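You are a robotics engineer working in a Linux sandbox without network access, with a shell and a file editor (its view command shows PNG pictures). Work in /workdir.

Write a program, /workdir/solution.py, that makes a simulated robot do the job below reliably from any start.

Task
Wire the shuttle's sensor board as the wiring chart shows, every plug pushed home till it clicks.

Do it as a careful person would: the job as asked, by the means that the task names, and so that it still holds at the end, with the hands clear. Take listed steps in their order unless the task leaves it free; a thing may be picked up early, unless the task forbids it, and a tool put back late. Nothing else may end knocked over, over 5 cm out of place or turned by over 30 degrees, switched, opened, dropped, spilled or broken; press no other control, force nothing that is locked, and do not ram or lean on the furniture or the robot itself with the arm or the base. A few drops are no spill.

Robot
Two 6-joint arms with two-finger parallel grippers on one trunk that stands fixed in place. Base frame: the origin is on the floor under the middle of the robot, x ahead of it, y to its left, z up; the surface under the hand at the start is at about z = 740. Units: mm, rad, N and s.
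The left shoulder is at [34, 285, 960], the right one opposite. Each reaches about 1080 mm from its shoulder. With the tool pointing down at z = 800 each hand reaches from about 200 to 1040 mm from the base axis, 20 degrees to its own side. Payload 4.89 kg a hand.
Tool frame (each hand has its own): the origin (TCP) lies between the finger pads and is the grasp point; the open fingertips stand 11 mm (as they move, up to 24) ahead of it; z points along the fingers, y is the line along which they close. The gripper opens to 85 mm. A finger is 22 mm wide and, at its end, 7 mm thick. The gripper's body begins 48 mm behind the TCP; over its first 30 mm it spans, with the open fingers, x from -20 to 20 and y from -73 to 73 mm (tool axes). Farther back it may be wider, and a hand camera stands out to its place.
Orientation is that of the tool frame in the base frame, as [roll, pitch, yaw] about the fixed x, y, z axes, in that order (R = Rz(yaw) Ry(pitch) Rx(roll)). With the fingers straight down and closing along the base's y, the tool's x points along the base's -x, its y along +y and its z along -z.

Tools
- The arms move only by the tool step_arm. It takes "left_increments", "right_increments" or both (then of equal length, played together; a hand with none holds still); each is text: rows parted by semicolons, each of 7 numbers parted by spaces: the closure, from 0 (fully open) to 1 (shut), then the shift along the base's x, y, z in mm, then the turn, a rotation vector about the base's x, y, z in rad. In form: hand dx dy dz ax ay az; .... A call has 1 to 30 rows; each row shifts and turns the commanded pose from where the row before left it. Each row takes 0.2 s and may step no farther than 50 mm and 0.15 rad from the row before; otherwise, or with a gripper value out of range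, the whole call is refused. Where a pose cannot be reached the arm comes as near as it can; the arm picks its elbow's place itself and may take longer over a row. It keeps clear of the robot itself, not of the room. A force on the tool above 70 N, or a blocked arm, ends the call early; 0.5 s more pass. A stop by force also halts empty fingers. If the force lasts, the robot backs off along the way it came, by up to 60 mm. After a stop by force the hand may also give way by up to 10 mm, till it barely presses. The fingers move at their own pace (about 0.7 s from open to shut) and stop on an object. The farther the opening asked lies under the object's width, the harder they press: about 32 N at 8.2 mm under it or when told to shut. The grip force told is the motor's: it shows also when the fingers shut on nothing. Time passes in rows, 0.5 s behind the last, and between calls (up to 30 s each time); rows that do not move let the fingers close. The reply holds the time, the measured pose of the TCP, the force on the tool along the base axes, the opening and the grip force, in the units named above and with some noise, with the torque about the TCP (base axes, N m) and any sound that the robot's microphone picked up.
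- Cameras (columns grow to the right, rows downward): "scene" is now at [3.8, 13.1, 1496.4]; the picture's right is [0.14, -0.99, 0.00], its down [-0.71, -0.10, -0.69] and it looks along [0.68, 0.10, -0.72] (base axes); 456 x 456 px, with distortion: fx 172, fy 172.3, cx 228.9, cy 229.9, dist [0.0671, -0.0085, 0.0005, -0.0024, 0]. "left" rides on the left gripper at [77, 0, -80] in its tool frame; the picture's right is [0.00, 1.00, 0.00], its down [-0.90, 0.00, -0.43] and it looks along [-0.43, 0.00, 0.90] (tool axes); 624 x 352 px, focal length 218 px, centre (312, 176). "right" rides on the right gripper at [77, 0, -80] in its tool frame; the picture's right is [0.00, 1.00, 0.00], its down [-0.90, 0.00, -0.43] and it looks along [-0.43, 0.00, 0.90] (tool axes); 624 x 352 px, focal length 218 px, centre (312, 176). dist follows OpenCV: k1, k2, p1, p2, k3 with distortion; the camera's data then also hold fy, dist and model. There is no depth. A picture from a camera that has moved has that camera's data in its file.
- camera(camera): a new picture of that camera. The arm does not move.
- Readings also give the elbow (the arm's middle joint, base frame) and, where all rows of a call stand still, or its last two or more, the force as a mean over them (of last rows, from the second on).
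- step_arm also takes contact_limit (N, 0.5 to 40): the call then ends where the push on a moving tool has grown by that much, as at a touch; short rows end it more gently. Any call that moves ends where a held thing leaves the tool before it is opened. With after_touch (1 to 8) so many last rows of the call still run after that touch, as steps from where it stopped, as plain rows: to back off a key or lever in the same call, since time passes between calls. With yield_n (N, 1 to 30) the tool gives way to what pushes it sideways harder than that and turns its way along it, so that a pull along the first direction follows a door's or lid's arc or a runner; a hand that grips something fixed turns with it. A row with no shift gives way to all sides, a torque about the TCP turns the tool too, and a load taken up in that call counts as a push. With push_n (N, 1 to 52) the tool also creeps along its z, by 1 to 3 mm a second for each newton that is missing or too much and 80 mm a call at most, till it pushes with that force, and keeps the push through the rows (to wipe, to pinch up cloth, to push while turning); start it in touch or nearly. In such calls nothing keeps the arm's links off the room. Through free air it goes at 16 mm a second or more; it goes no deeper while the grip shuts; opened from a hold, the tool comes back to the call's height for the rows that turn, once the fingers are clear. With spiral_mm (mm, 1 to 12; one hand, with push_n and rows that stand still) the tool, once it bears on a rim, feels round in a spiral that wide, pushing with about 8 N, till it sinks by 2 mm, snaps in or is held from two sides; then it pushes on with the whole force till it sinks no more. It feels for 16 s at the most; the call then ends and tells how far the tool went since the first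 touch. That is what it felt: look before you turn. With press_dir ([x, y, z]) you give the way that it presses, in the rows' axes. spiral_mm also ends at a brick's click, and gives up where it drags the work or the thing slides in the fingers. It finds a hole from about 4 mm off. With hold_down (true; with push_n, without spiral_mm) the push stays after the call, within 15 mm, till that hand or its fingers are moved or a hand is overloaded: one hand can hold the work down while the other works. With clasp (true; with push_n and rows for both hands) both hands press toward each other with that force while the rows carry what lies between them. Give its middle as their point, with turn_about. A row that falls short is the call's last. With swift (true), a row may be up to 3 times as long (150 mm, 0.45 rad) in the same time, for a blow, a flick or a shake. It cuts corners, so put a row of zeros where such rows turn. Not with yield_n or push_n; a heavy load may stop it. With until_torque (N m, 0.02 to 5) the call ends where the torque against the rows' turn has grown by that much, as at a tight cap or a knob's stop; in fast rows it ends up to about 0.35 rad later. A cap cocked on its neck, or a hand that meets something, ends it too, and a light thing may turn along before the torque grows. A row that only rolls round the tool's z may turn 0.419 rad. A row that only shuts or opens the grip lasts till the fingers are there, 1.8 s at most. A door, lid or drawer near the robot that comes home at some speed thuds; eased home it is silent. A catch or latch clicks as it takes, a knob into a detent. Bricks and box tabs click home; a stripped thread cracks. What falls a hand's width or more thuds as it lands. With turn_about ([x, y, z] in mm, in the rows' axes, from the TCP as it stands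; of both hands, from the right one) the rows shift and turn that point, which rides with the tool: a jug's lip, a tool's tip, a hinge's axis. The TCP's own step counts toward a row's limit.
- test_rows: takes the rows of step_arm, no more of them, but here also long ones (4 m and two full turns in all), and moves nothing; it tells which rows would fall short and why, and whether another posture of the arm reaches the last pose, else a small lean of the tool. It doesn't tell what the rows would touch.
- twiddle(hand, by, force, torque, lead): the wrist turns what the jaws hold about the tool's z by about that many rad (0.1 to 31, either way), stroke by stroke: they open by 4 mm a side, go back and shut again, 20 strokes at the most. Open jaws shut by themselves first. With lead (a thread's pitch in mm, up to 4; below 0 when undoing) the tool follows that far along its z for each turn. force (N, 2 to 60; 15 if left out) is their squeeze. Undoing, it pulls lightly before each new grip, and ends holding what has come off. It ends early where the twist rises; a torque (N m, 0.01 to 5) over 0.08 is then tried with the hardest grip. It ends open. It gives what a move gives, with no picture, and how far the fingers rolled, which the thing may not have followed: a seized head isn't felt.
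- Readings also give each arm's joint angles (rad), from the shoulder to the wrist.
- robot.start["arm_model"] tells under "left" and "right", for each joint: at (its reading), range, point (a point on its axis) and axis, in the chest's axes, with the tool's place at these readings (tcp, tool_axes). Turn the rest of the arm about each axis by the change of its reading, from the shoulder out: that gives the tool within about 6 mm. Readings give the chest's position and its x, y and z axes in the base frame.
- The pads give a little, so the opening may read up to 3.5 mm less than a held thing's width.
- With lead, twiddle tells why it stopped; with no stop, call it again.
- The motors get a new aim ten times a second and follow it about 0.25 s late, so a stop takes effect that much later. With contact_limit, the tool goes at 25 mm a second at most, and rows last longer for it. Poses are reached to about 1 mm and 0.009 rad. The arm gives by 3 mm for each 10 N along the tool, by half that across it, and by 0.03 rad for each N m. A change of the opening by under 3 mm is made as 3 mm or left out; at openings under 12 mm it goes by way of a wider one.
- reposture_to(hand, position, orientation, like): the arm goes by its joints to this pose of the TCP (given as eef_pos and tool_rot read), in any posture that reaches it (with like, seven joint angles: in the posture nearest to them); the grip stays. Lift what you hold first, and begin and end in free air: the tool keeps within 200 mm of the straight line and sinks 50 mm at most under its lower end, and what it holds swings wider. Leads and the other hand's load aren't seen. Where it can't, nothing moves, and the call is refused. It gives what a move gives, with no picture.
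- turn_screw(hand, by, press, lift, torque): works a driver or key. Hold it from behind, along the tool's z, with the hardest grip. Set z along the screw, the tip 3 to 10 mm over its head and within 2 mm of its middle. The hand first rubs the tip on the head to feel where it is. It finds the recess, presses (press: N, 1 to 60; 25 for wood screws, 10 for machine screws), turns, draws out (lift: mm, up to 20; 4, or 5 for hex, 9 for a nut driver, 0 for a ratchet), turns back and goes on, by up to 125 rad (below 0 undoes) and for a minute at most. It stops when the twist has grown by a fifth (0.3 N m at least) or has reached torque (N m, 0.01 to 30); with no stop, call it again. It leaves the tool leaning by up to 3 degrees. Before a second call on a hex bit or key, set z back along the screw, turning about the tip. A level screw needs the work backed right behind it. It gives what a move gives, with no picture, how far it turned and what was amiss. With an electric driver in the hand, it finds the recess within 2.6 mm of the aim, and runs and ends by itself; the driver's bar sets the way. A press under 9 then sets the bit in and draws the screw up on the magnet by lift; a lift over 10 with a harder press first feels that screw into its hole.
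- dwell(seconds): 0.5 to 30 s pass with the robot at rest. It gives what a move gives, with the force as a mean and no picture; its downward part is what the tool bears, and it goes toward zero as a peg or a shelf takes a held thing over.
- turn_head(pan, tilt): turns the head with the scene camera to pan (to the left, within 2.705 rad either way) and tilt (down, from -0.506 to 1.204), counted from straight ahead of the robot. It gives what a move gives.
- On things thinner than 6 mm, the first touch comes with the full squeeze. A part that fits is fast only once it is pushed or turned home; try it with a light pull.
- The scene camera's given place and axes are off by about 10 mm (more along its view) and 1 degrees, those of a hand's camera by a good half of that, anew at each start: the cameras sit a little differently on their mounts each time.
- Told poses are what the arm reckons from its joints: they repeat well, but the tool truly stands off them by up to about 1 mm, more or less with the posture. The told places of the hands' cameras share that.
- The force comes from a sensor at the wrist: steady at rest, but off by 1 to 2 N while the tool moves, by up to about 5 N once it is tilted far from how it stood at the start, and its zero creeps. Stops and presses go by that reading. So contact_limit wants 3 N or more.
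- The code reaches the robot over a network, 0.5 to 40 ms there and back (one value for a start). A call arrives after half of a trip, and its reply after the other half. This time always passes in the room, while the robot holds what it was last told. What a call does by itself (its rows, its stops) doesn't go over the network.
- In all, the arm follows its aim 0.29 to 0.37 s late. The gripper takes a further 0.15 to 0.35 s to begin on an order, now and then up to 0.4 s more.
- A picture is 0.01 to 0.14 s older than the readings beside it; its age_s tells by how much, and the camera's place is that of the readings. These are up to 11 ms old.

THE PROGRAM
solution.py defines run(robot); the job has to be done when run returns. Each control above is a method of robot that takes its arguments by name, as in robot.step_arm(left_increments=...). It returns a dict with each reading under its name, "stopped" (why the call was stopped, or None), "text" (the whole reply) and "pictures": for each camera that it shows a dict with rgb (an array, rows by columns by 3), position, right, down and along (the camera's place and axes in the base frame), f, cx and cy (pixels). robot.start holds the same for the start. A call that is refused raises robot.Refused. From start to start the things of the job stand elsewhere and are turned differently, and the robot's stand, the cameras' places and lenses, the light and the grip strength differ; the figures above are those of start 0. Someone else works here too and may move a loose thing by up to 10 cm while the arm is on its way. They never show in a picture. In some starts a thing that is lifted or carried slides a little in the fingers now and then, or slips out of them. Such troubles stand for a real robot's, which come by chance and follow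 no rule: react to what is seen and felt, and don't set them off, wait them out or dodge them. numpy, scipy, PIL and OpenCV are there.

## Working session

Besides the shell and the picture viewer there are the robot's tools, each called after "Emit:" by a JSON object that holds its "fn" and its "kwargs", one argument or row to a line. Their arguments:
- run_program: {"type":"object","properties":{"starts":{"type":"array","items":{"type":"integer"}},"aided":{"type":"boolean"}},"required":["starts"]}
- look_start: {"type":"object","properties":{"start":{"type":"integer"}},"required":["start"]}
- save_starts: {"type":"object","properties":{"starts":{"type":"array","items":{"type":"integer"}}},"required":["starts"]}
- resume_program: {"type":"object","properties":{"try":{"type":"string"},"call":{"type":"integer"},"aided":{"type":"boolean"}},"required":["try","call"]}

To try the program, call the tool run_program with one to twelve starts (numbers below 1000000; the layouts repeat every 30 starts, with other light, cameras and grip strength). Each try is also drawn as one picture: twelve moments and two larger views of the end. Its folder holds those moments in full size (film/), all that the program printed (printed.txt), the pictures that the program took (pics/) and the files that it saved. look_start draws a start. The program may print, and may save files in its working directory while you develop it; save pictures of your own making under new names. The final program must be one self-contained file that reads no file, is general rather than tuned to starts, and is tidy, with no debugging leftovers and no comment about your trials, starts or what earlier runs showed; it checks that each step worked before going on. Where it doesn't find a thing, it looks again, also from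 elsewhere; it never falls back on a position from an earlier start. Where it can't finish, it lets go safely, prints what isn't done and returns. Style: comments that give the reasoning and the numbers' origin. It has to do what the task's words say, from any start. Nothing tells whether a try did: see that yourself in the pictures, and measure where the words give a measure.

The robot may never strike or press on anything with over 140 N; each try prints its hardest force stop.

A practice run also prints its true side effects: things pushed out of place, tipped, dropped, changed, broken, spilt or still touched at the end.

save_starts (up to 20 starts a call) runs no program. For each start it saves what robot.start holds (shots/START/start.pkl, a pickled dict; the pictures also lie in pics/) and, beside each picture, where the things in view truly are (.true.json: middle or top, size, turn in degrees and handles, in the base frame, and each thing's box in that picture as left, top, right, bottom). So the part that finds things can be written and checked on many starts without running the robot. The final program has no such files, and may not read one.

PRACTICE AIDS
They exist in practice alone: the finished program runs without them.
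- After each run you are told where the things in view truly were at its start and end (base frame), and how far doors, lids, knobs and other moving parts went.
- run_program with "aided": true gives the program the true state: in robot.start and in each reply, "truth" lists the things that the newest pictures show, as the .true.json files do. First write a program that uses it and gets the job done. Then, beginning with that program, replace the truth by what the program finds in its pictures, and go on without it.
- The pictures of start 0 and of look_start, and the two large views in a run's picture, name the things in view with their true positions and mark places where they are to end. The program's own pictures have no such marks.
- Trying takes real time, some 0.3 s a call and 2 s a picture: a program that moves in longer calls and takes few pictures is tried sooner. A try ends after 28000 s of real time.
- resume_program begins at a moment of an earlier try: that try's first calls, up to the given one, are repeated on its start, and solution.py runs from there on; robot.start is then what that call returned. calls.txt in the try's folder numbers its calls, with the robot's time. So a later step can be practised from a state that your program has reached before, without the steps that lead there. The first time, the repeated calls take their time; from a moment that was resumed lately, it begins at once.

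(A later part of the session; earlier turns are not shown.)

```bash
cd /workdir && ls && wc -l src/*.py && cat build.sh summ.sh
```

```text
base.py
build.sh
core.py
dev.py
lifts.py
log.txt
maps.py
mont.py
pics
runs
shots
sol_backup.py
solution.py
src
src_v1
src_v2
src_v3
start0
summ.sh
t1.py
t2.py
t3.py
track.py
util.py
view
x_collect.py
x_roll.py
  105 src/10_geom.py
  143 src/20_arm.py
  190 src/30_board.py
  244 src/40_table.py
    4 src/50_chart.py
  634 src/60_job.py
   60 src/dbg.py
 1380 total
#!/bin/bash
# build.sh [extra files]: joins src/NN_*.py and extras to solution.py
cd /workdir; cat src/[0-9]*.py > core.py; cat core.py "$@" > solution.py
#!/bin/bash
# summ.sh RUN : short summary of each try in a run
for d in runs/$1_start*; do echo -n "== ${d#*_start} lifts $(grep -c 'carried' $d/log.txt): "; grep -E '^# v[0-9]+ (connect|loosen|sweep|GRIP|LOST|SPIRAL|HEARD|pull|haul|FINAL|press.*(CLICK|False))' $d/log.txt | sed -E 's/^# v[0-9]+ //; s/connect (.)[a-z]* -?[0-9]+ \((-?[0-9]+),(-?[0-9]+)[^)]*\).*/\1\2/; s/loosen (.)[a-z]* .*/L\1/; s/(SPIRAL) .*/\1/; s/pull apart.*/PA/; s/GRIP FAILED stopped.*/TOUCH/; s/haul in.*/HAUL/' | tr '\n' ' '; echo; done
```

```bash
cd /workdir && cat src/10_geom.py src/20_arm.py
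```

```text
import copy

import cv2
import numpy as np
from scipy import ndimage, optimize, sparse
from scipy.sparse import csgraph
from scipy.spatial.transform import Rotation

UP = np.array([0.0, 0.0, 1.0])
SIDE = {"left": 1, "right": -1}

# The robot, from its description.
TABLE_Z = 740.0
CAMERA_AT = np.array([77.0, 0.0, -80.0])    # in the tool frame
CAMERA_LEAN = 0.4448                        # from the tool's z towards its -x
FULL_OPENING = 85.0
PAD_HALF_WIDTH = 11.0
PAD_THICKNESS = 7.0


# ---------------------------------------------------------------- geometry

def turn(vector):
    return Rotation.from_rotvec(vector).as_matrix()


def heading(yaw):
    return np.array([np.cos(yaw), np.sin(yaw), 0.0])


def wrap(angle):
    return (angle + np.pi) % (2 * np.pi) - np.pi


FINGERS_DOWN = np.diag([-1.0, 1.0, -1.0])


def tool_axes(yaw, tilt, roll):
    """Fingers down, their tips swung by tilt towards yaw (away from the camera) and by roll to its left."""
    return Rotation.from_euler("ZYX", [yaw, -tilt, roll]).as_matrix() @ FINGERS_DOWN


def finger_reach(opening):
    """How far the fingertips stand ahead of the TCP: 11 mm open, 24 shut, on a circle between."""
    return 24.3 - 13.3 * (max(opening - 12.0, 0.0) / 73.0) ** 2


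class View:
    """A hand camera's picture, with the camera's place corrected for its mount."""

    def __init__(self, picture, opening, mount):
        self.rgb = np.ascontiguousarray(picture["rgb"])
        self.f = picture["f"]
        # The told centre counts from the picture's corner, arrays count from the first pixel's middle.
        self.centre = np.array([picture["cx"], picture["cy"]]) - 0.5
        self.told_origin = np.array(picture["position"], float)
        self.told_axes = Rotation.from_matrix(
            np.array([picture["right"], picture["down"], picture["along"]]).T).as_matrix()
        s, c = np.sin(CAMERA_LEAN), np.cos(CAMERA_LEAN)
        self.tool = self.told_axes @ np.array([[0, 1, 0], [-c, 0, -s], [-s, 0, c]])
        self.tcp = self.told_origin - self.tool @ CAMERA_AT
        self.opening = opening
        self.set_mount(mount)

    def set_mount(self, mount):
        """mount: the camera's true shift (mm) and turn (rad), in its own axes."""
        self.origin = self.told_origin + self.told_axes @ mount[:3]
        self.axes = self.told_axes @ turn(mount[3:])

    def project(self, points):
        local = (np.asarray(points) - self.origin) @ self.axes
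        return self.centre + self.f * local[..., :2] / np.maximum(local[..., 2:], 1.0)

    def rays(self, pixels):
        flat = (np.asarray(pixels, float) - self.centre) / self.f
        return flat @ self.axes[:, :2].T + self.axes[:, 2]

    def sample(self, points, image=None):
        """The picture (or an image of its size) at a grid of points in space."""
        at = self.project(points).astype(np.float32)
        if image is None:
            return cv2.remap(self.rgb, at, None, cv2.INTER_CUBIC, borderMode=cv2.BORDER_REPLICATE)
        return cv2.remap(image, at, None, cv2.INTER_NEAREST)

    def cover(self, mask, points, margin):
        """Clears the pixels of mask that the convex hull of points hides."""
        hull = cv2.convexHull(np.clip(self.project(points), -5000, 5000).astype(np.int32))
        cv2.fillConvexPoly(mask, hull, 0)
        cv2.polylines(mask, [hull], True, 0, 2 * margin)

    def unhidden(self, margin=4):
        """1 where the picture shows the room rather than the hand's own fingers."""
        mask = np.zeros(self.rgb.shape[:2], np.uint8)
        mask[2:-2, 2:-2] = 1
        half, tip = self.opening / 2, finger_reach(self.opening)
        # Sections through a finger: (z, half its depth, inner y, outer y).
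        sections = [(tip, 11, half, half + 8), (tip - 18, 11, half, half + 12),
                    (tip - 38, 13, half, half + 14), (tip - 50, 20, half - 3, half + 26),
                    (-62, 20, 0, 75)]
        for side in (1, -1):
            for pair in zip(sections, sections[1:]):
                corners = [[sx * x, side * y, z] for z, x, *ys in pair for y in ys for sx in (1, -1)]
                self.cover(mask, self.tcp + np.array(corners) @ self.tool.T, margin)
        return mask



# ---------------------------------------------------------------- the arms

TRAVEL_Z = 880.0            # the fingertips clear the sensors' tops, 100 mm over the table


def raised(pose):
    return np.r_[pose[:2], max(pose[2], TRAVEL_Z), pose[3:]]


def play(rows, **options):
    """Plays each arm's rows of shift and turn together; returns why they were stopped, or None."""
    texts = {f"{arm.name}_increments": ";".join(
        " ".join(f"{x:.5f}" for x in (1 - arm.opening / FULL_OPENING, *row)) for row in own)
        for arm, own in rows.items()}
    reply = next(iter(rows)).robot.step_arm(**texts, **options)
    for arm in rows:
        arm.reply = reply
        arm.clicks += (reply.get("heard") or "").count("snap")
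    return reply["stopped"]


def move(ways, stride=40.0, **options):
    """Takes each arm through its poses in rows of stride mm; returns why it was stopped, or None.

    The angles change as numbers, so the wrist never takes the way round through its stop.
    """
    steps, last = [], np.array([arm.aim for arm in ways])
    for poses in zip(*ways.values()):
        change = np.array(poses, float) - last
        # Rows turn at a pace that matches their stride, up to 0.12 rad (0.15 is allowed).
        count = int(np.ceil(max(np.linalg.norm(change[:, :3], axis=1).max() / stride,
                                np.linalg.norm(change[:, 3:], axis=1).max() / min(0.12, stride / 150), 1)))
        steps += [last + change * (i + 1) / count for i in range(count)]
        last = steps[-1]
    for first in range(0, len(steps), 30):
        rows = {arm: [arm.row_to(step[k]) for step in steps[first:first + 30]] for k, arm in enumerate(ways)}
        stopped = play(rows, **options)
        # A row that cannot be reached ends the call without a stop. A hard push gives 8 mm at most.
        if stopped or any(np.linalg.norm(arm.aim[:3] - arm.position) > 12 for arm in ways):
            for arm in ways:
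                arm.aim_as_measured()
            return stopped or "fell short"
    return None


def hop(goals):
    """Takes each arm to its pose by way of a height at which nothing stands; False if it didn't get there."""
    for _ in range(2):
        if not move({arm: [raised(arm.aim), raised(pose), pose] for arm, pose in goals.items()}):
            return True
        # Drawn up and in towards its shoulder, a hand has more room and more reach.
        for arm in goals:
            arm.shift(15 * UP - 40 * heading(np.arctan2(arm.aim[1] - arm.side * 420, arm.aim[0])))
    return False


class Arm:
    """One arm. Its aim is a pose of six numbers: the TCP's x, y, z, then yaw, tilt and roll."""

    def __init__(self, robot, name):
        self.robot, self.name, self.side = robot, name, SIDE[name]
        self.reply = robot.start
        self.opening = FULL_OPENING
        self.mount = np.zeros(6)
        self.clicks = 0
        self.aim = np.zeros(6)
        self.aim_as_measured()

    def read(self, what):
        return np.array(self.reply[f"{self.name}_{what}"], float)

    @property
    def position(self):
        return self.read("eef_pos")

    @property
    def axes(self):
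        return Rotation.from_euler("xyz", self.read("tool_rot")).as_matrix()

    @property
    def width(self):
        return float(self.read("width"))

    @property
    def force(self):
        return self.read("contact_force")

    def spare_reach(self, pose):
        """By how many mm the upper arm and forearm, 817 mm together, are longer than a pose needs.

        By the arm's model they swing in an upright plane through the shoulder. The wrist lies 242 mm
        behind the TCP, 134 mm inward of that plane and, square to the tool, 100 mm beyond the forearm.
        """
        along = tool_axes(*pose[3:])[:, 2]
        wrist = pose[:3] - 242 * along - [60, self.side * 420, 960]
        outward = heading(np.arctan2(wrist[1], wrist[0]) + self.side * np.arcsin(134 / np.hypot(*wrist[:2])))
        link = np.array([-along[2], along @ outward])
        return 817 - np.linalg.norm([wrist @ outward, wrist[2]] - 100 * link / np.linalg.norm(link))

    def reaches(self, pose):
        """The spare reach at a pose or on the way to it from above, whichever is less."""
        return min(self.spare_reach(pose), self.spare_reach(raised(pose)))

    def aim_as_measured(self):
        yaw, pitch, roll = Rotation.from_matrix(self.axes @ FINGERS_DOWN).as_euler("ZYX")
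        self.aim = np.r_[self.position, self.aim[3] + wrap(yaw - self.aim[3]), -pitch, roll]

    def row_to(self, pose):
        """The row from the aim to a pose, which becomes the aim."""
        twist = Rotation.from_matrix(tool_axes(*pose[3:]) @ tool_axes(*self.aim[3:]).T).as_rotvec()
        row, self.aim = np.r_[pose[:3] - self.aim[:3], twist], pose
        return row

    def wait(self, rows=1, **options):
        return play({self: np.zeros((rows, 6))}, **options)

    def move(self, *poses, **options):
        return move({self: poses}, **options)

    def shift(self, by, **options):
        return self.move(self.aim + np.r_[by, 0, 0, 0], **options)

    def trim(self):
        """Takes out what the arm stands off its aim in free air (a stop leaves up to 2 mm)."""
        for _ in range(2):
            error = self.aim[:3] - self.position
            twist = Rotation.from_matrix(tool_axes(*self.aim[3:]) @ self.axes.T).as_rotvec()
            if np.linalg.norm(error) > 14 or (np.linalg.norm(error) < 0.9 and np.linalg.norm(twist) < 0.012):
                return
            play({self: [np.r_[error, twist]]})

    def look(self):
        # The picture may be 0.14 s older than the camera's told place, so let the arm come to rest.
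        self.wait()
        return View(self.robot.camera(camera=self.name)["pictures"][self.name], self.width, self.mount)

    def rest(self):
        """Up and out to the side, clear of the other arm and of its camera's view."""
        home = np.array([560.0, self.side * 520.0, 1060.0, 0.0, 0.0, 0.0])
        if np.abs(self.aim - home).max() > 1:
            hop({self: home})
```

```bash
cd /workdir && cat src/30_board.py src/50_chart.py src/dbg.py
```

```text
# ---------------------------------------------------------------- the board

# The board, measured in close pictures. Its sockets stand in one level row on upright faces.
SOCKET_HEIGHT = 52.0                # over the table
SOCKET_RADII = (4.5, 7.2, 10.0)     # the hole and the two edges of the ring round it
PORT_PITCH = 40.0
PORTS = 5


class Board:
    """The board's frame: u runs out from the sockets' faces, v along them to the left from the middle port."""

    def __init__(self, x, y, z, yaw):
        self.origin, self.yaw = np.array([x, y, z]), yaw
        self.inward, self.left = heading(yaw), heading(yaw + np.pi / 2)
        self.ports = PORT_PITCH * (PORTS // 2 - np.arange(PORTS))   # v of ports 1 to 5
        self.sensors = []                                           # v of the sensors' sockets

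    def point(self, u, v, z):
        u, v, z = (np.asarray(a, float)[..., None] for a in (u, v, z))
        return self.origin - u * self.inward + v * self.left + (z - self.origin[2]) * UP

    def socket(self, v):
        return self.origin + v * self.left

    def place(self, point):
        offset = point - self.origin
        return np.array([-offset @ self.inward, offset @ self.left])

    def pose(self, u, v, z, yaw=0.0, tilt=0.0):
        return np.r_[self.point(u, v, z), self.yaw + yaw, tilt, 0.0]

    def face(self, v, half_width, half_height, scale, rise=0.0):
        """A grid of points on the faces' plane, as seen from the front, with scale points a mm."""
        across = np.arange(-half_width * scale, half_width * scale + 1) / scale
        down = np.arange(-half_height * scale, half_height * scale + 1) / scale
        return self.point(0.0, v - across[None, :], self.origin[2] + rise - down[:, None])


def ring_score(rgb, scale):
    """How well the edges round each pixel run along a socket's circles, from -1 to 1.

    The faces are white, grey or black and the ring mirrors the room, so only the edges'
    direction counts, not their sign, and their strength only by its root.
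    """
    grey = cv2.GaussianBlur(rgb.astype(np.float32).mean(2), (0, 0), max(0.4 * scale, 0.7))
    slope = cv2.Sobel(grey, -1, 1, 0) + 1j * cv2.Sobel(grey, -1, 0, 1)
    strength = np.sqrt(np.abs(slope) * scale + 1e-6)
    edges = (slope / (np.abs(slope) + 1e-6)) ** 2 * strength
    y, x = np.mgrid[-12 * scale:12 * scale + 1, -12 * scale:12 * scale + 1] / scale
    radius = np.hypot(x, y) + 1e-6
    weight = sum(np.exp(-2 * (radius - r) ** 2) / r for r in SOCKET_RADII)
    weight /= weight.sum()
    kernel = weight * ((x + 1j * y) / radius) ** 2
    agreement = cv2.filter2D(edges.real, -1, kernel.real) + cv2.filter2D(edges.imag, -1, kernel.imag)
    return agreement / (cv2.filter2D(strength, -1, weight) + 1.0)


def row_score(view, board, half_width, leeway):
    """The ring score along the row of sockets, one value a mm from left to right; NaN where unseen."""
    grid = board.face(0.0, half_width, 12 + leeway, 1)
    score = ring_score(view.sample(grid), 1)[12:-12].max(0)
    seen = ndimage.minimum_filter1d(view.sample(grid, view.unhidden(10)).min(0), 25)
    return np.where(seen > 0, score, np.nan)


def find_controller(view):
    """The board's rough frame from five rings at the ports' pitch, and its score."""
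    xs, half = np.arange(700.0, 1050.0, 3.0), 500
    z = TABLE_Z + SOCKET_HEIGHT
    scores = np.nan_to_num([row_score(view, Board(x, 0, z, 0), half, 1) for x in xs])
    scores = ndimage.maximum_filter(scores, (1, 3))
    best, found = 0.0, None
    for yaw in np.arange(-0.32, 0.33, 0.04):
        along = PORT_PITCH * (np.arange(PORTS) - PORTS // 2)
        ports = [ndimage.shift(scores, (v * np.sin(yaw) / 3, v * np.cos(yaw)), order=1) for v in along]
        # The weakest port counts by half, or a row that is one port off would do nearly as well.
        total = (np.mean(ports, 0) + np.min(ports, 0)) / 2
        i, j = np.unravel_index(total.argmax(), total.shape)
        if total[i, j] > best:
            best, found = total[i, j], Board(xs[i], half - j, z, yaw)
    return found, best


def sight_socket(view, board, v, leeway):
    """The pixel of the socket within leeway mm of its expected place, or None."""
    grid = board.face(v, 12 + leeway, 12 + leeway, 3)
    towards = board.socket(v) - view.origin
    distance = np.linalg.norm(towards)
    # The ring must be in view, and at least 9 pixels across in its narrowest direction.
    pixels = 2 * SOCKET_RADII[-1] * view.f / distance * (towards @ board.inward) / distance
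    inner = slice(3 * leeway, -3 * leeway)
    if pixels < 9 or not view.sample(grid, view.unhidden(10))[inner, inner].all():
        return None
    score = ring_score(view.sample(grid), 3)[36:-36, 36:-36]
    i, j = np.unravel_index(score.argmax(), score.shape)
    if score[i, j] < 0.5 or min(i, j) == 0 or max(i, j) == len(score) - 1:
        return None
    down, across = (k + (a - c) / (2 * (a - 2 * b + c)) for k, (a, b, c) in
                    ((i, score[i - 1:i + 2, j]), (j, score[i, j - 1:j + 2])))
    return view.project(board.socket(v + leeway - across / 3) + (leeway - down / 3) * UP)


def adjust(board, views, arms, leeway):
    """Fits the board, its sensors' places and both cameras' mounts to the sockets in views.

    Returns the new board and, for each socket, how many sightings agree with it to a pixel or two.
    """
    rows = np.r_[board.ports, board.sensors]
    sightings = [(view, k, pixel) for _, view in views for k, v in enumerate(rows)
                 if (pixel := sight_socket(view, board, v, leeway)) is not None]

    def apply(x):
        fitted = Board(*x[:4])
        fitted.sensors = list(x[16:])
        for arm, mount in zip(arms, x[4:16].reshape(2, 6)):
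            arm.mount = mount
        for arm, view in views:
            view.set_mount(arm.mount)
        return fitted

    def errors(x):
        fitted = apply(x)
        rows = np.r_[fitted.ports, fitted.sensors]
        # A sighting is good to half a pixel; a mount is known to about 6 mm and 0.01 rad beforehand.
        return np.concatenate([view.project(fitted.socket(rows[k])) - pixel for view, k, pixel in sightings]
                              + [0.5 * x[4:16] / np.tile([6, 6, 6, 0.01, 0.01, 0.01], 2)])

    start = np.r_[board.origin, board.yaw, arms[0].mount, arms[1].mount, board.sensors]
    fit = optimize.least_squares(errors, start, loss="soft_l1", f_scale=0.7, x_scale="jac")
    good = np.linalg.norm(errors(fit.x)[:-12].reshape(-1, 2), axis=1) < 2.0
    counts = np.bincount([k for (_, k, _), ok in zip(sightings, good) if ok], minlength=len(rows))
    return apply(fit.x), counts


def find_sensors(board, views):
    """The v of the five best rings in the row beside the controller, from left to right."""
    half = 520
    scores = np.array([row_score(view, board, half, 3) for _, view in views])
    seen = np.isfinite(scores).sum(0)
    # Half a view's worth of doubt keeps a chance match in one picture from winning.
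    score = np.nansum(ndimage.maximum_filter1d(np.nan_to_num(scores), 5), 0) / (seen + 0.5)
    vs = half - np.arange(len(score))
    score[np.abs(vs) < board.ports[0] + PORT_PITCH] = 0
    found = []
    for _ in range(PORTS):
        found.append(float(vs[score.argmax()]))
        score[np.abs(vs - found[-1]) < PORT_PITCH] = 0
    return sorted(found, reverse=True)


class Unfinished(Exception):
    """The job cannot go on."""


def survey_board(arms):
    """Finds the sockets and calibrates the hand cameras on them."""
    board = None
    for y, z in ((60, 940), (-60, 940), (200, 980), (-200, 980)):
        arm, other = arms if y > 0 else arms[::-1]
        other.rest()
        arm.move([690, y, z, 0, 0.7, 0])
        board, score = find_controller(arm.look())
        if score > 0.5:
            break
    else:
        raise Unfinished("the controller's ports were not found")
    views = []
    for extra in (0.0, 30.0):
        for arm, other in (arms, arms[::-1]):
            other.rest()
            # Views from the front show the sockets best; those turned far to either side, as
            # in picking plugs, tell the camera's mount from the board's place.
            s = arm.side
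            for u, v, z, yaw, tilt in ((120, 20, 880, 0, 0.8), (130, 90, 860, -1.2, 0.15),
                                       (80, 170, 900, 0, 0.1), (130, 140, 860, 1.2, 0.15),
                                       (120, 220, 880, 0, 0.8), (120, 360, 880, 0, 0.6)):
                arm.move(board.pose(u + extra, s * (v + extra), z, s * yaw, tilt))
                views.append((arm, arm.look()))
        board.sensors = []
        board, _ = adjust(board, views, arms, 14)
        board, _ = adjust(board, views, arms, 5)
        board.sensors = find_sensors(board, views)
        for leeway in (7, 3):
            board, counts = adjust(board, views, arms, leeway)
        if counts.min() >= 2:
            return board, views
    raise Unfinished("not all sockets were found")



def read_chart(arms, board, views):
    return [("yellow", 1), ("green", 2), ("blue", 0), ("red", 4), ("white", 3)]

import json as _json, pickle as _pickle
np.set_printoptions(precision=3,suppress=True,linewidth=200)
_look=Arm.look
_n=[0]
def _dlook(self):
    self.wait()
    r=self.robot.camera(camera=self.name)
    v=View(r["pictures"][self.name], self.width, self.mount)
    v.truth=r.get('truth');v.n=_n[0]
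    ok,png=cv2.imencode('.png',v.rgb)
    pic={k:x for k,x in r["pictures"][self.name].items() if k!='rgb'}
    _pickle.dump(dict(pic=pic,png=png,width=self.width,mount=self.mount,arm=self.name,truth=v.truth,t=self.reply['time'],aim=self.aim),open(f'v{_n[0]:03d}.pkl','wb'));_n[0]+=1
    return v
Arm.look=_dlook
_play=play
_log=open('log.txt','w')
def play(rows,**k):
    s=_play(rows,**k)
    for self,rr in rows.items():
        r=self.reply
        print(r['time'],self.name,len(rr),{a:b for a,b in k.items() if a!='press_dir'} or '','aim',self.aim.round(2),'at',r[self.name+'_eef_pos'],'F',r[self.name+'_contact_force'],'w',self.width,(s or '')[:110],r.get('heard') or '',file=_log,flush=True)
    if r.get('heard') and r['heard']!='snap': dbg('HEARD',r['time'],r['heard'])
    return s
def dbg(*a): print('#',f'v{_n[0]-1}',*a,file=_log,flush=True)
Spot.__repr__=lambda s:f'({s.u:.0f},{s.v:.0f},{s.yaw:.2f})'
Hold.__repr__=lambda s:f'{"plug" if s.on_plug else "cord"}{s.spot}/d{s.depth:.1f}r{s.lean:.2f}'
_Tinit=Table.__init__
def _dT(self,board,views,*a,**k):
    _Tinit(self,board,views,*a,**k);self.views=views;self.b=board
    _pickle.dump((board.origin,board.yaw,board.sensors),open('board.pkl','wb'))
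Table.__init__=_dT
_m=[0]
def dbg_table(T):
    g=T.b.point(T.U,T.V,748);best=np.full(T.U.shape,1e9);im=np.zeros(T.U.shape+(3,),np.uint8)
    for w in T.views:
        d=np.linalg.norm(g-w.origin,axis=2);m=(w.sample(g,w.unhidden())>0)&(d<best);im[m]=w.sample(g)[m];best[m]=d[m]
    for k,ps in T.plugs.items():
        for p in ps:
            P=lambda a:(int(round(p.at(a)[1]-T.V[0,0])),int(round(p.at(a)[0]-T.U[0,0])))
            cv2.line(im,P(36),P(48),(255,0,255),2)
    im=np.ascontiguousarray(im[70:455,::-1,::-1][:,100:1580])
    cv2.putText(im,f'm{_m[0]} v{_n[0]-1}',(5,30),0,.9,(0,255,255),2)
    cv2.imwrite(f'm{_m[0]:02d}.jpg',im);dbg('map',_m[0],{k[0]:v for k,v in T.plugs.items()});_m[0]+=1
def dbg_held(arm,lead,b,v):
    w=arm.look();want=b.point(PLUG_TIP+4-5,v,b.origin[2])
    c=[np.array(t['centre'])-want for t in w.truth or [] if t['name']==lead.colour+' plug']
    if c: dbg('held off',min(c,key=np.linalg.norm).round(1))
_work=Wiring.work
def _dwork(self):
    try: _work(self)
    finally:
        out={}
        for v in (300,0,-300):
            arm=self.arm_for(self.board.pose(120,v,930));arm.opening=FULL_OPENING;hop({arm:self.board.pose(120,v,930)})
            for t in arm.look().truth or []:
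                if 'plug' in t['name']:
                    u,vv=self.board.place(np.array(t['centre']));out[t['name'][0],round(vv/10)*10]=(round(u),int(t['centre'][2]),t['tilt'])
        dbg('FINAL',len(out),{k:x for k,x in out.items() if not (x[0]<=18 and x[1]==792)})
Wiring.work=_dwork
```

```bash
cd /workdir && cat src/40_table.py
```

```text
# ---------------------------------------------------------------- the leads on the table

# Hue (rad, red = 0) and depth of each lead's colour, measured relative to the grey table.
HUES = {"red": (0.03, 0.80), "yellow": (0.90, 1.10), "green": (2.24, 0.50), "blue": (-2.40, 0.65)}
COLOURS = (*HUES, "white")

# A plug, measured in close pictures, along its axis from the middle of its coloured body.
PLUG_RADIUS, CORD_RADIUS = 8.0, 2.25
PLUG_TIP, PLUG_COLLAR, PLUG_BODY, PLUG_TAIL = 35.0, 24.0, 12.0, -24.0
LEAD_LENGTH = 515.0         # between the two bodies, as a lead lies after a pull
PLATE_EDGE = 31.0           # u of the edge of the board's base plate
PLATE_OVERHANG = 68.0       # of the plate beyond the outermost sockets
PLATE_HEIGHT = 8.0


def chroma(rgb):
    """Colour as a complex number: its angle is the hue, its size the distance from grey."""
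    return rgb @ np.exp(2j * np.pi * np.arange(3) / 3)


def colour_shares(rgb):
    """For each coloured lead, how much (0 to 1) of each white-balanced pixel it fills.

    A hue between two leads' hues is shared between them, as where their cords cross.
    """
    tint = chroma(rgb)
    knots = [hue + edge for hue, _ in HUES.values() for edge in (-0.2, 0.2)]
    return {colour: np.clip(np.abs(tint) / depth, 0, 1)
            * np.interp(np.angle(tint), knots, np.repeat([other == colour for other in HUES], 2), period=2 * np.pi)
            for colour, (_, depth) in HUES.items()}


def plug_outline(a):
    """The radius of a plug and its cord at a mm along it."""
    return np.interp(a, [PLUG_TAIL, -PLUG_BODY - 1, -PLUG_BODY, PLUG_COLLAR, PLUG_COLLAR + 1, PLUG_TIP, PLUG_TIP + 1],
                     [CORD_RADIUS, 5.5, PLUG_RADIUS, PLUG_RADIUS, 4.0, 4.0, -2.0])


class Spot:
    """A place on the table (u, v) with a direction (yaw from the board's inward direction)."""

    def __init__(self, u, v, yaw, score=0.0):
        self.u, self.v, self.yaw, self.score = u, v, wrap(yaw), score

    def at(self, along, across=0.0):
        """The (u, v) of points given along the direction and to the left of it."""
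        s, c = np.sin(self.yaw), np.cos(self.yaw)
        return self.u - c * along + s * across, self.v + s * along + c * across

    def turned(self, by):
        return Spot(self.u, self.v, self.yaw + by)

    def distance(self, other):
        return np.hypot(self.u - other.u, self.v - other.v)


class Table:
    """The table from above at a cell a mm, pieced from views: where each colour lies, and the plugs."""

    U, V = np.mgrid[-130:340, -800:800].astype(float)

    def __init__(self, board, views, edges=None):
        """edges: the u of the table's front edge and the v of its right and left ends, once known."""
        self.plate = ((self.U < PLATE_EDGE + 4) & (self.V < board.sensors[0] + PLATE_OVERHANG)
                      & (self.V > board.sensors[-1] - PLATE_OVERHANG))
        ground = ~self.plate
        if edges is not None:
            ground &= (self.U < edges[0] + 5) & (self.V > edges[1]) & (self.V < edges[2])
        self.shares = {colour: np.zeros(self.U.shape, np.float32) for colour in COLOURS}
        self.bare = np.zeros(self.U.shape, bool)
        # Seen from any side, a round plug is centred on where its axis lies.
        grid = board.point(self.U, self.V, TABLE_Z + PLUG_RADIUS)
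        nearest = np.full(self.U.shape, np.inf)
        for view in views:
            # Beyond 55 degrees from the vertical a plug's outline is smeared too far.
            distance = np.linalg.norm(grid - view.origin, axis=2)
            seen = ((view.sample(grid, view.unhidden()) > 0)
                    & (distance < 1.75 * (view.origin[2] - TABLE_Z)))
            if (seen & ground).sum() < 1000:
                continue
            shares, bare = self.classify(view.sample(grid), seen & ground)
            better = seen & (distance < nearest)
            nearest[better], self.bare[better] = distance[better], bare[better]
            for colour in COLOURS:
                self.shares[colour][better] = (shares[colour] * ground)[better]
        self.seen = np.isfinite(nearest)
        self.plugs, self.cords = {}, {}
        for colour in COLOURS:
            self.plugs[colour] = self.find_plugs(colour)
            if colour != "white":
                # Their shining metal is not part of the white lead, which comes last.
                self.shares["white"][self.outlines(self.plugs[colour], 4)] = 0
            # Specks and glints are smaller than 30 mm of cord.
            pieces, _ = ndimage.label(self.shares[colour] > 0.33)
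            self.cords[colour] = (pieces > 0) & (np.bincount(pieces.ravel())[pieces] > 150)

    @staticmethod
    def classify(rgb, ground):
        """Each colour's share of each cell, and where the table's top is, in one view from above."""
        rgb = cv2.GaussianBlur(rgb.astype(np.float32), (0, 0), 0.8)
        # The floor is far darker than the table, which fills most of the rest.
        light = rgb[ground].mean(1)
        grey = np.median(rgb[ground][light > 0.65 * np.percentile(light, 85)], axis=0)
        rgb /= grey
        level, tinted = rgb.min(2), np.abs(chroma(rgb)) > 0.2
        plain = ground & (level > 0.5) & ~tinted
        # The hand shades the table unevenly, so white is judged against a median over 45 mm,
        # with the coloured leads and their shadows painted over.
        weight = ndimage.binary_erosion(plain, iterations=4).astype(np.float32)
        smooth = (cv2.blur(level * weight, (61, 61)) + 0.01) / (cv2.blur(weight, (61, 61)) + 0.01)
        background = cv2.medianBlur(np.clip(100 * np.where(weight > 0, level, smooth), 1, 255).astype(np.uint8), 45) / 100
        # White is some 35 % brighter than the table, unless the picture's range ends before that.
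        contrast = np.clip(255 / grey.max() - background, 0.12, 0.35 * background)
        shares = colour_shares(rgb)
        shares["white"] = np.clip(1.2 * (level - background) / contrast - 0.2, 0, 1)
        return shares, plain

    def read(self, layer, u, v):
        cells = np.broadcast_arrays(u - self.U[0, 0], v - self.V[0, 0])
        return ndimage.map_coordinates(layer, cells, output=np.float32, order=1, prefilter=False)

    def find_plugs(self, colour):
        """The best two matches of a plug's coloured outline, from left to right."""
        share = self.shares[colour]
        a, b = (x.ravel() for x in np.mgrid[-44:46:1.5, -13.5:14:1.5])
        outline = np.clip(0.5 + (plug_outline(a) - np.abs(b)) / 3, 0, 1)
        metal = np.clip(0.5 + (a - PLUG_BODY) / 3, 0, 1)
        # Metal has no colour, but it may shine as bright as white does.
        keep = (outline * metal < 0.1) | (colour != "white")
        a, b, pattern = a[keep], b[keep], (outline * (1 - metal))[keep]
        pattern = (pattern - pattern.mean()) / np.linalg.norm(pattern - pattern.mean())

        def mismatch(x):
            values = self.read(share, *Spot(*x).at(a, b))
            return -(values @ pattern) / (np.linalg.norm(values - values.mean()) + 1.0)

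        def refine(start):
            simplex = start + np.vstack([np.zeros(3), np.diag([2, 2, 0.1])])
            fit = optimize.minimize(mismatch, start, method="Nelder-Mead",
                                    options={"initial_simplex": simplex, "xatol": 0.02})
            return Spot(*fit.x, score=-fit.fun)

        def cord_behind(spot):
            """A shining pin looks much like a white tail, but only the tail has a cord behind it."""
            return self.read(share, *spot.at(*np.mgrid[-70:-44:2, -12:13])).max(1).mean()

        blobs, found = cv2.blur(share, (13, 13)), []
        for _ in range(5):
            cell = np.unravel_index(blobs.argmax(), blobs.shape)
            if blobs[cell] < 0.4:
                break
            blob = Spot(self.U[cell], self.V[cell], 0.0)
            blobs[np.hypot(self.U - blob.u, self.V - blob.v) < 22] = 0
            rough = min((np.r_[Spot(blob.u, blob.v, yaw).at(along), yaw]
                         for yaw in np.arange(-np.pi, np.pi, 0.2) for along in (-10, -3, 4)), key=mismatch)
            found.append(max((refine(rough), refine(rough + [0, 0, np.pi])),
                             key=lambda spot: spot.score + 0.3 * cord_behind(spot)))
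        plugs = []
        for spot in sorted(found, key=lambda spot: -spot.score):
            whole = self.read(self.seen, *spot.at(np.array([PLUG_TAIL, 0, PLUG_COLLAR]))).all()
            if spot.score > 0.75 and whole and all(spot.distance(plug) > 25 for plug in plugs):
                plugs.append(spot)
        return sorted(plugs[:2], key=lambda spot: -spot.v)

    def outlines(self, plugs, margin=0):
        """The cells that these plugs cover."""
        mask = np.zeros(self.U.shape, np.uint8)
        a = np.array([PLUG_TAIL, -PLUG_BODY, PLUG_COLLAR, PLUG_TIP + margin])
        b = np.array([CORD_RADIUS, PLUG_RADIUS, PLUG_RADIUS, 4.0]) + margin
        for plug in plugs:
            u, v = plug.at(np.r_[a, a[::-1]], np.r_[b, -b[::-1]])
            cv2.fillConvexPoly(mask, np.c_[v - self.V[0, 0], u - self.U[0, 0]].round().astype(np.int32), 1)
        return mask > 0

    def other_plugs(self, plug):
        return self.outlines([other for plugs in self.plugs.values() for other in plugs if other is not plug])

    def other_cords(self, colour):
        return np.any([self.cords[other] for other in COLOURS if other != colour], axis=0)

    def touches(self, layer, spot, back, ahead, half_width):
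        """Whether more than a few stray cells of layer lie in a rectangle round the spot."""
        return self.read(layer, *spot.at(*np.mgrid[-back:ahead + 1, -half_width:half_width + 1])).sum() > 6

    def cord_spots(self, colour):
        """Spots along the middle of a lead's cord, about 5 mm apart; each may point either way."""
        share = cv2.GaussianBlur(self.shares[colour], (0, 0), 2.0)
        slope = cv2.Sobel(share, -1, 0, 1) + 1j * cv2.Sobel(share, -1, 1, 0)
        # A cord's two edges slope opposite ways, so they add up when their angle is doubled.
        across = ndimage.gaussian_filter(slope ** 2, 5)
        straight = np.abs(across) > 0.8 * ndimage.gaussian_filter(np.abs(slope) ** 2, 5)
        middle = (share > 0.25) & (share > 0.93 * ndimage.maximum_filter(share, 5))
        cells = np.argwhere(middle & straight & self.cords[colour] & ~self.outlines(self.plugs[colour], 14))
        _, picks = np.unique(cells // 6, axis=0, return_index=True)
        return [Spot(self.U[i, j], self.V[i, j], np.pi / 2 - np.angle(across[i, j]) / 2) for i, j in cells[picks]]

    def free_end(self, colour, start):
        """The end of a lead away from a spot on it: its plug, or where its cord is last seen."""
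        if plugs := [plug for plug in self.plugs[colour] if plug.distance(start) > 30]:
            return plugs[0]
        u, v = self.U[self.cords[colour]], self.V[self.cords[colour]]
        far = np.hypot(u - start.u, v - start.v).argmax()
        return Spot(u[far], v[far], np.arctan2(v[far] - start.v, start.u - u[far]))

    def ends(self, colour):
        """A lead's two ends from left to right."""
        first = self.free_end(colour, Spot(0.0, self.V.min(), 0.0))
        ends = first, self.free_end(colour, first)
        if not first.score:
            ends = self.free_end(colour, ends[1]), ends[1]
        return sorted(ends, key=lambda end: -end.v)

    def trace(self, colour):
        """The u and v along a lead, left end first, 2 mm apart: the cheapest way over its colour."""
        cost = 1 / (0.03 + cv2.blur(self.shares[colour], (3, 3))[::2, ::2] ** 2)
        index = np.arange(cost.size).reshape(cost.shape)
        here, graph = index[:-1, 1:-1].ravel(), 0
        for down, right in ((0, 1), (1, -1), (1, 0), (1, 1)):
            there = here + down * cost.shape[1] + right
            price = (cost.flat[here] + cost.flat[there]) * np.hypot(down, right)
            graph = graph + sparse.csr_array((price, (here, there)), shape=(cost.size, cost.size))
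        first, last = (np.hypot(self.U - end.u, self.V - end.v)[::2, ::2].argmin() for end in self.ends(colour))
        _, previous = csgraph.dijkstra(graph, directed=False, indices=last, return_predecessors=True)
        way = [first]
        while way[-1] != last:
            way.append(previous[way[-1]])
        u, v = (ndimage.gaussian_filter1d(grid[::2, ::2].flat[way], 2, mode="nearest") for grid in (self.U, self.V))
        length = np.r_[0, np.cumsum(np.hypot(np.diff(u), np.diff(v)))]
        return np.array([np.interp(np.arange(0, length[-1] + 1, 2), length, x) for x in (u, v)])

    def covered(self, colour, other, way):
        """On how many points of a lead's way the other colour shows instead of its own."""
        return np.clip(self.read(self.shares[other] * self.cords[other], *way)
                       - self.read(self.shares[colour], *way), 0, 1).sum()

    def edges(self):
        """The u of the table's front edge and the v of its right and left ends."""
        rows = self.bare[:, np.abs(self.V[0]) < 400].mean(1) > 0.3
        columns = self.bare[(self.U[:, 0] > 80) & (self.U[:, 0] < 240)].mean(0) > 0.4
        runs, _ = ndimage.label(ndimage.binary_closing(columns, iterations=25))
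        along = self.V[0, runs == np.bincount(runs[columns]).argmax()]
        return self.U[rows, 0].max(), along.min(), along.max()
```

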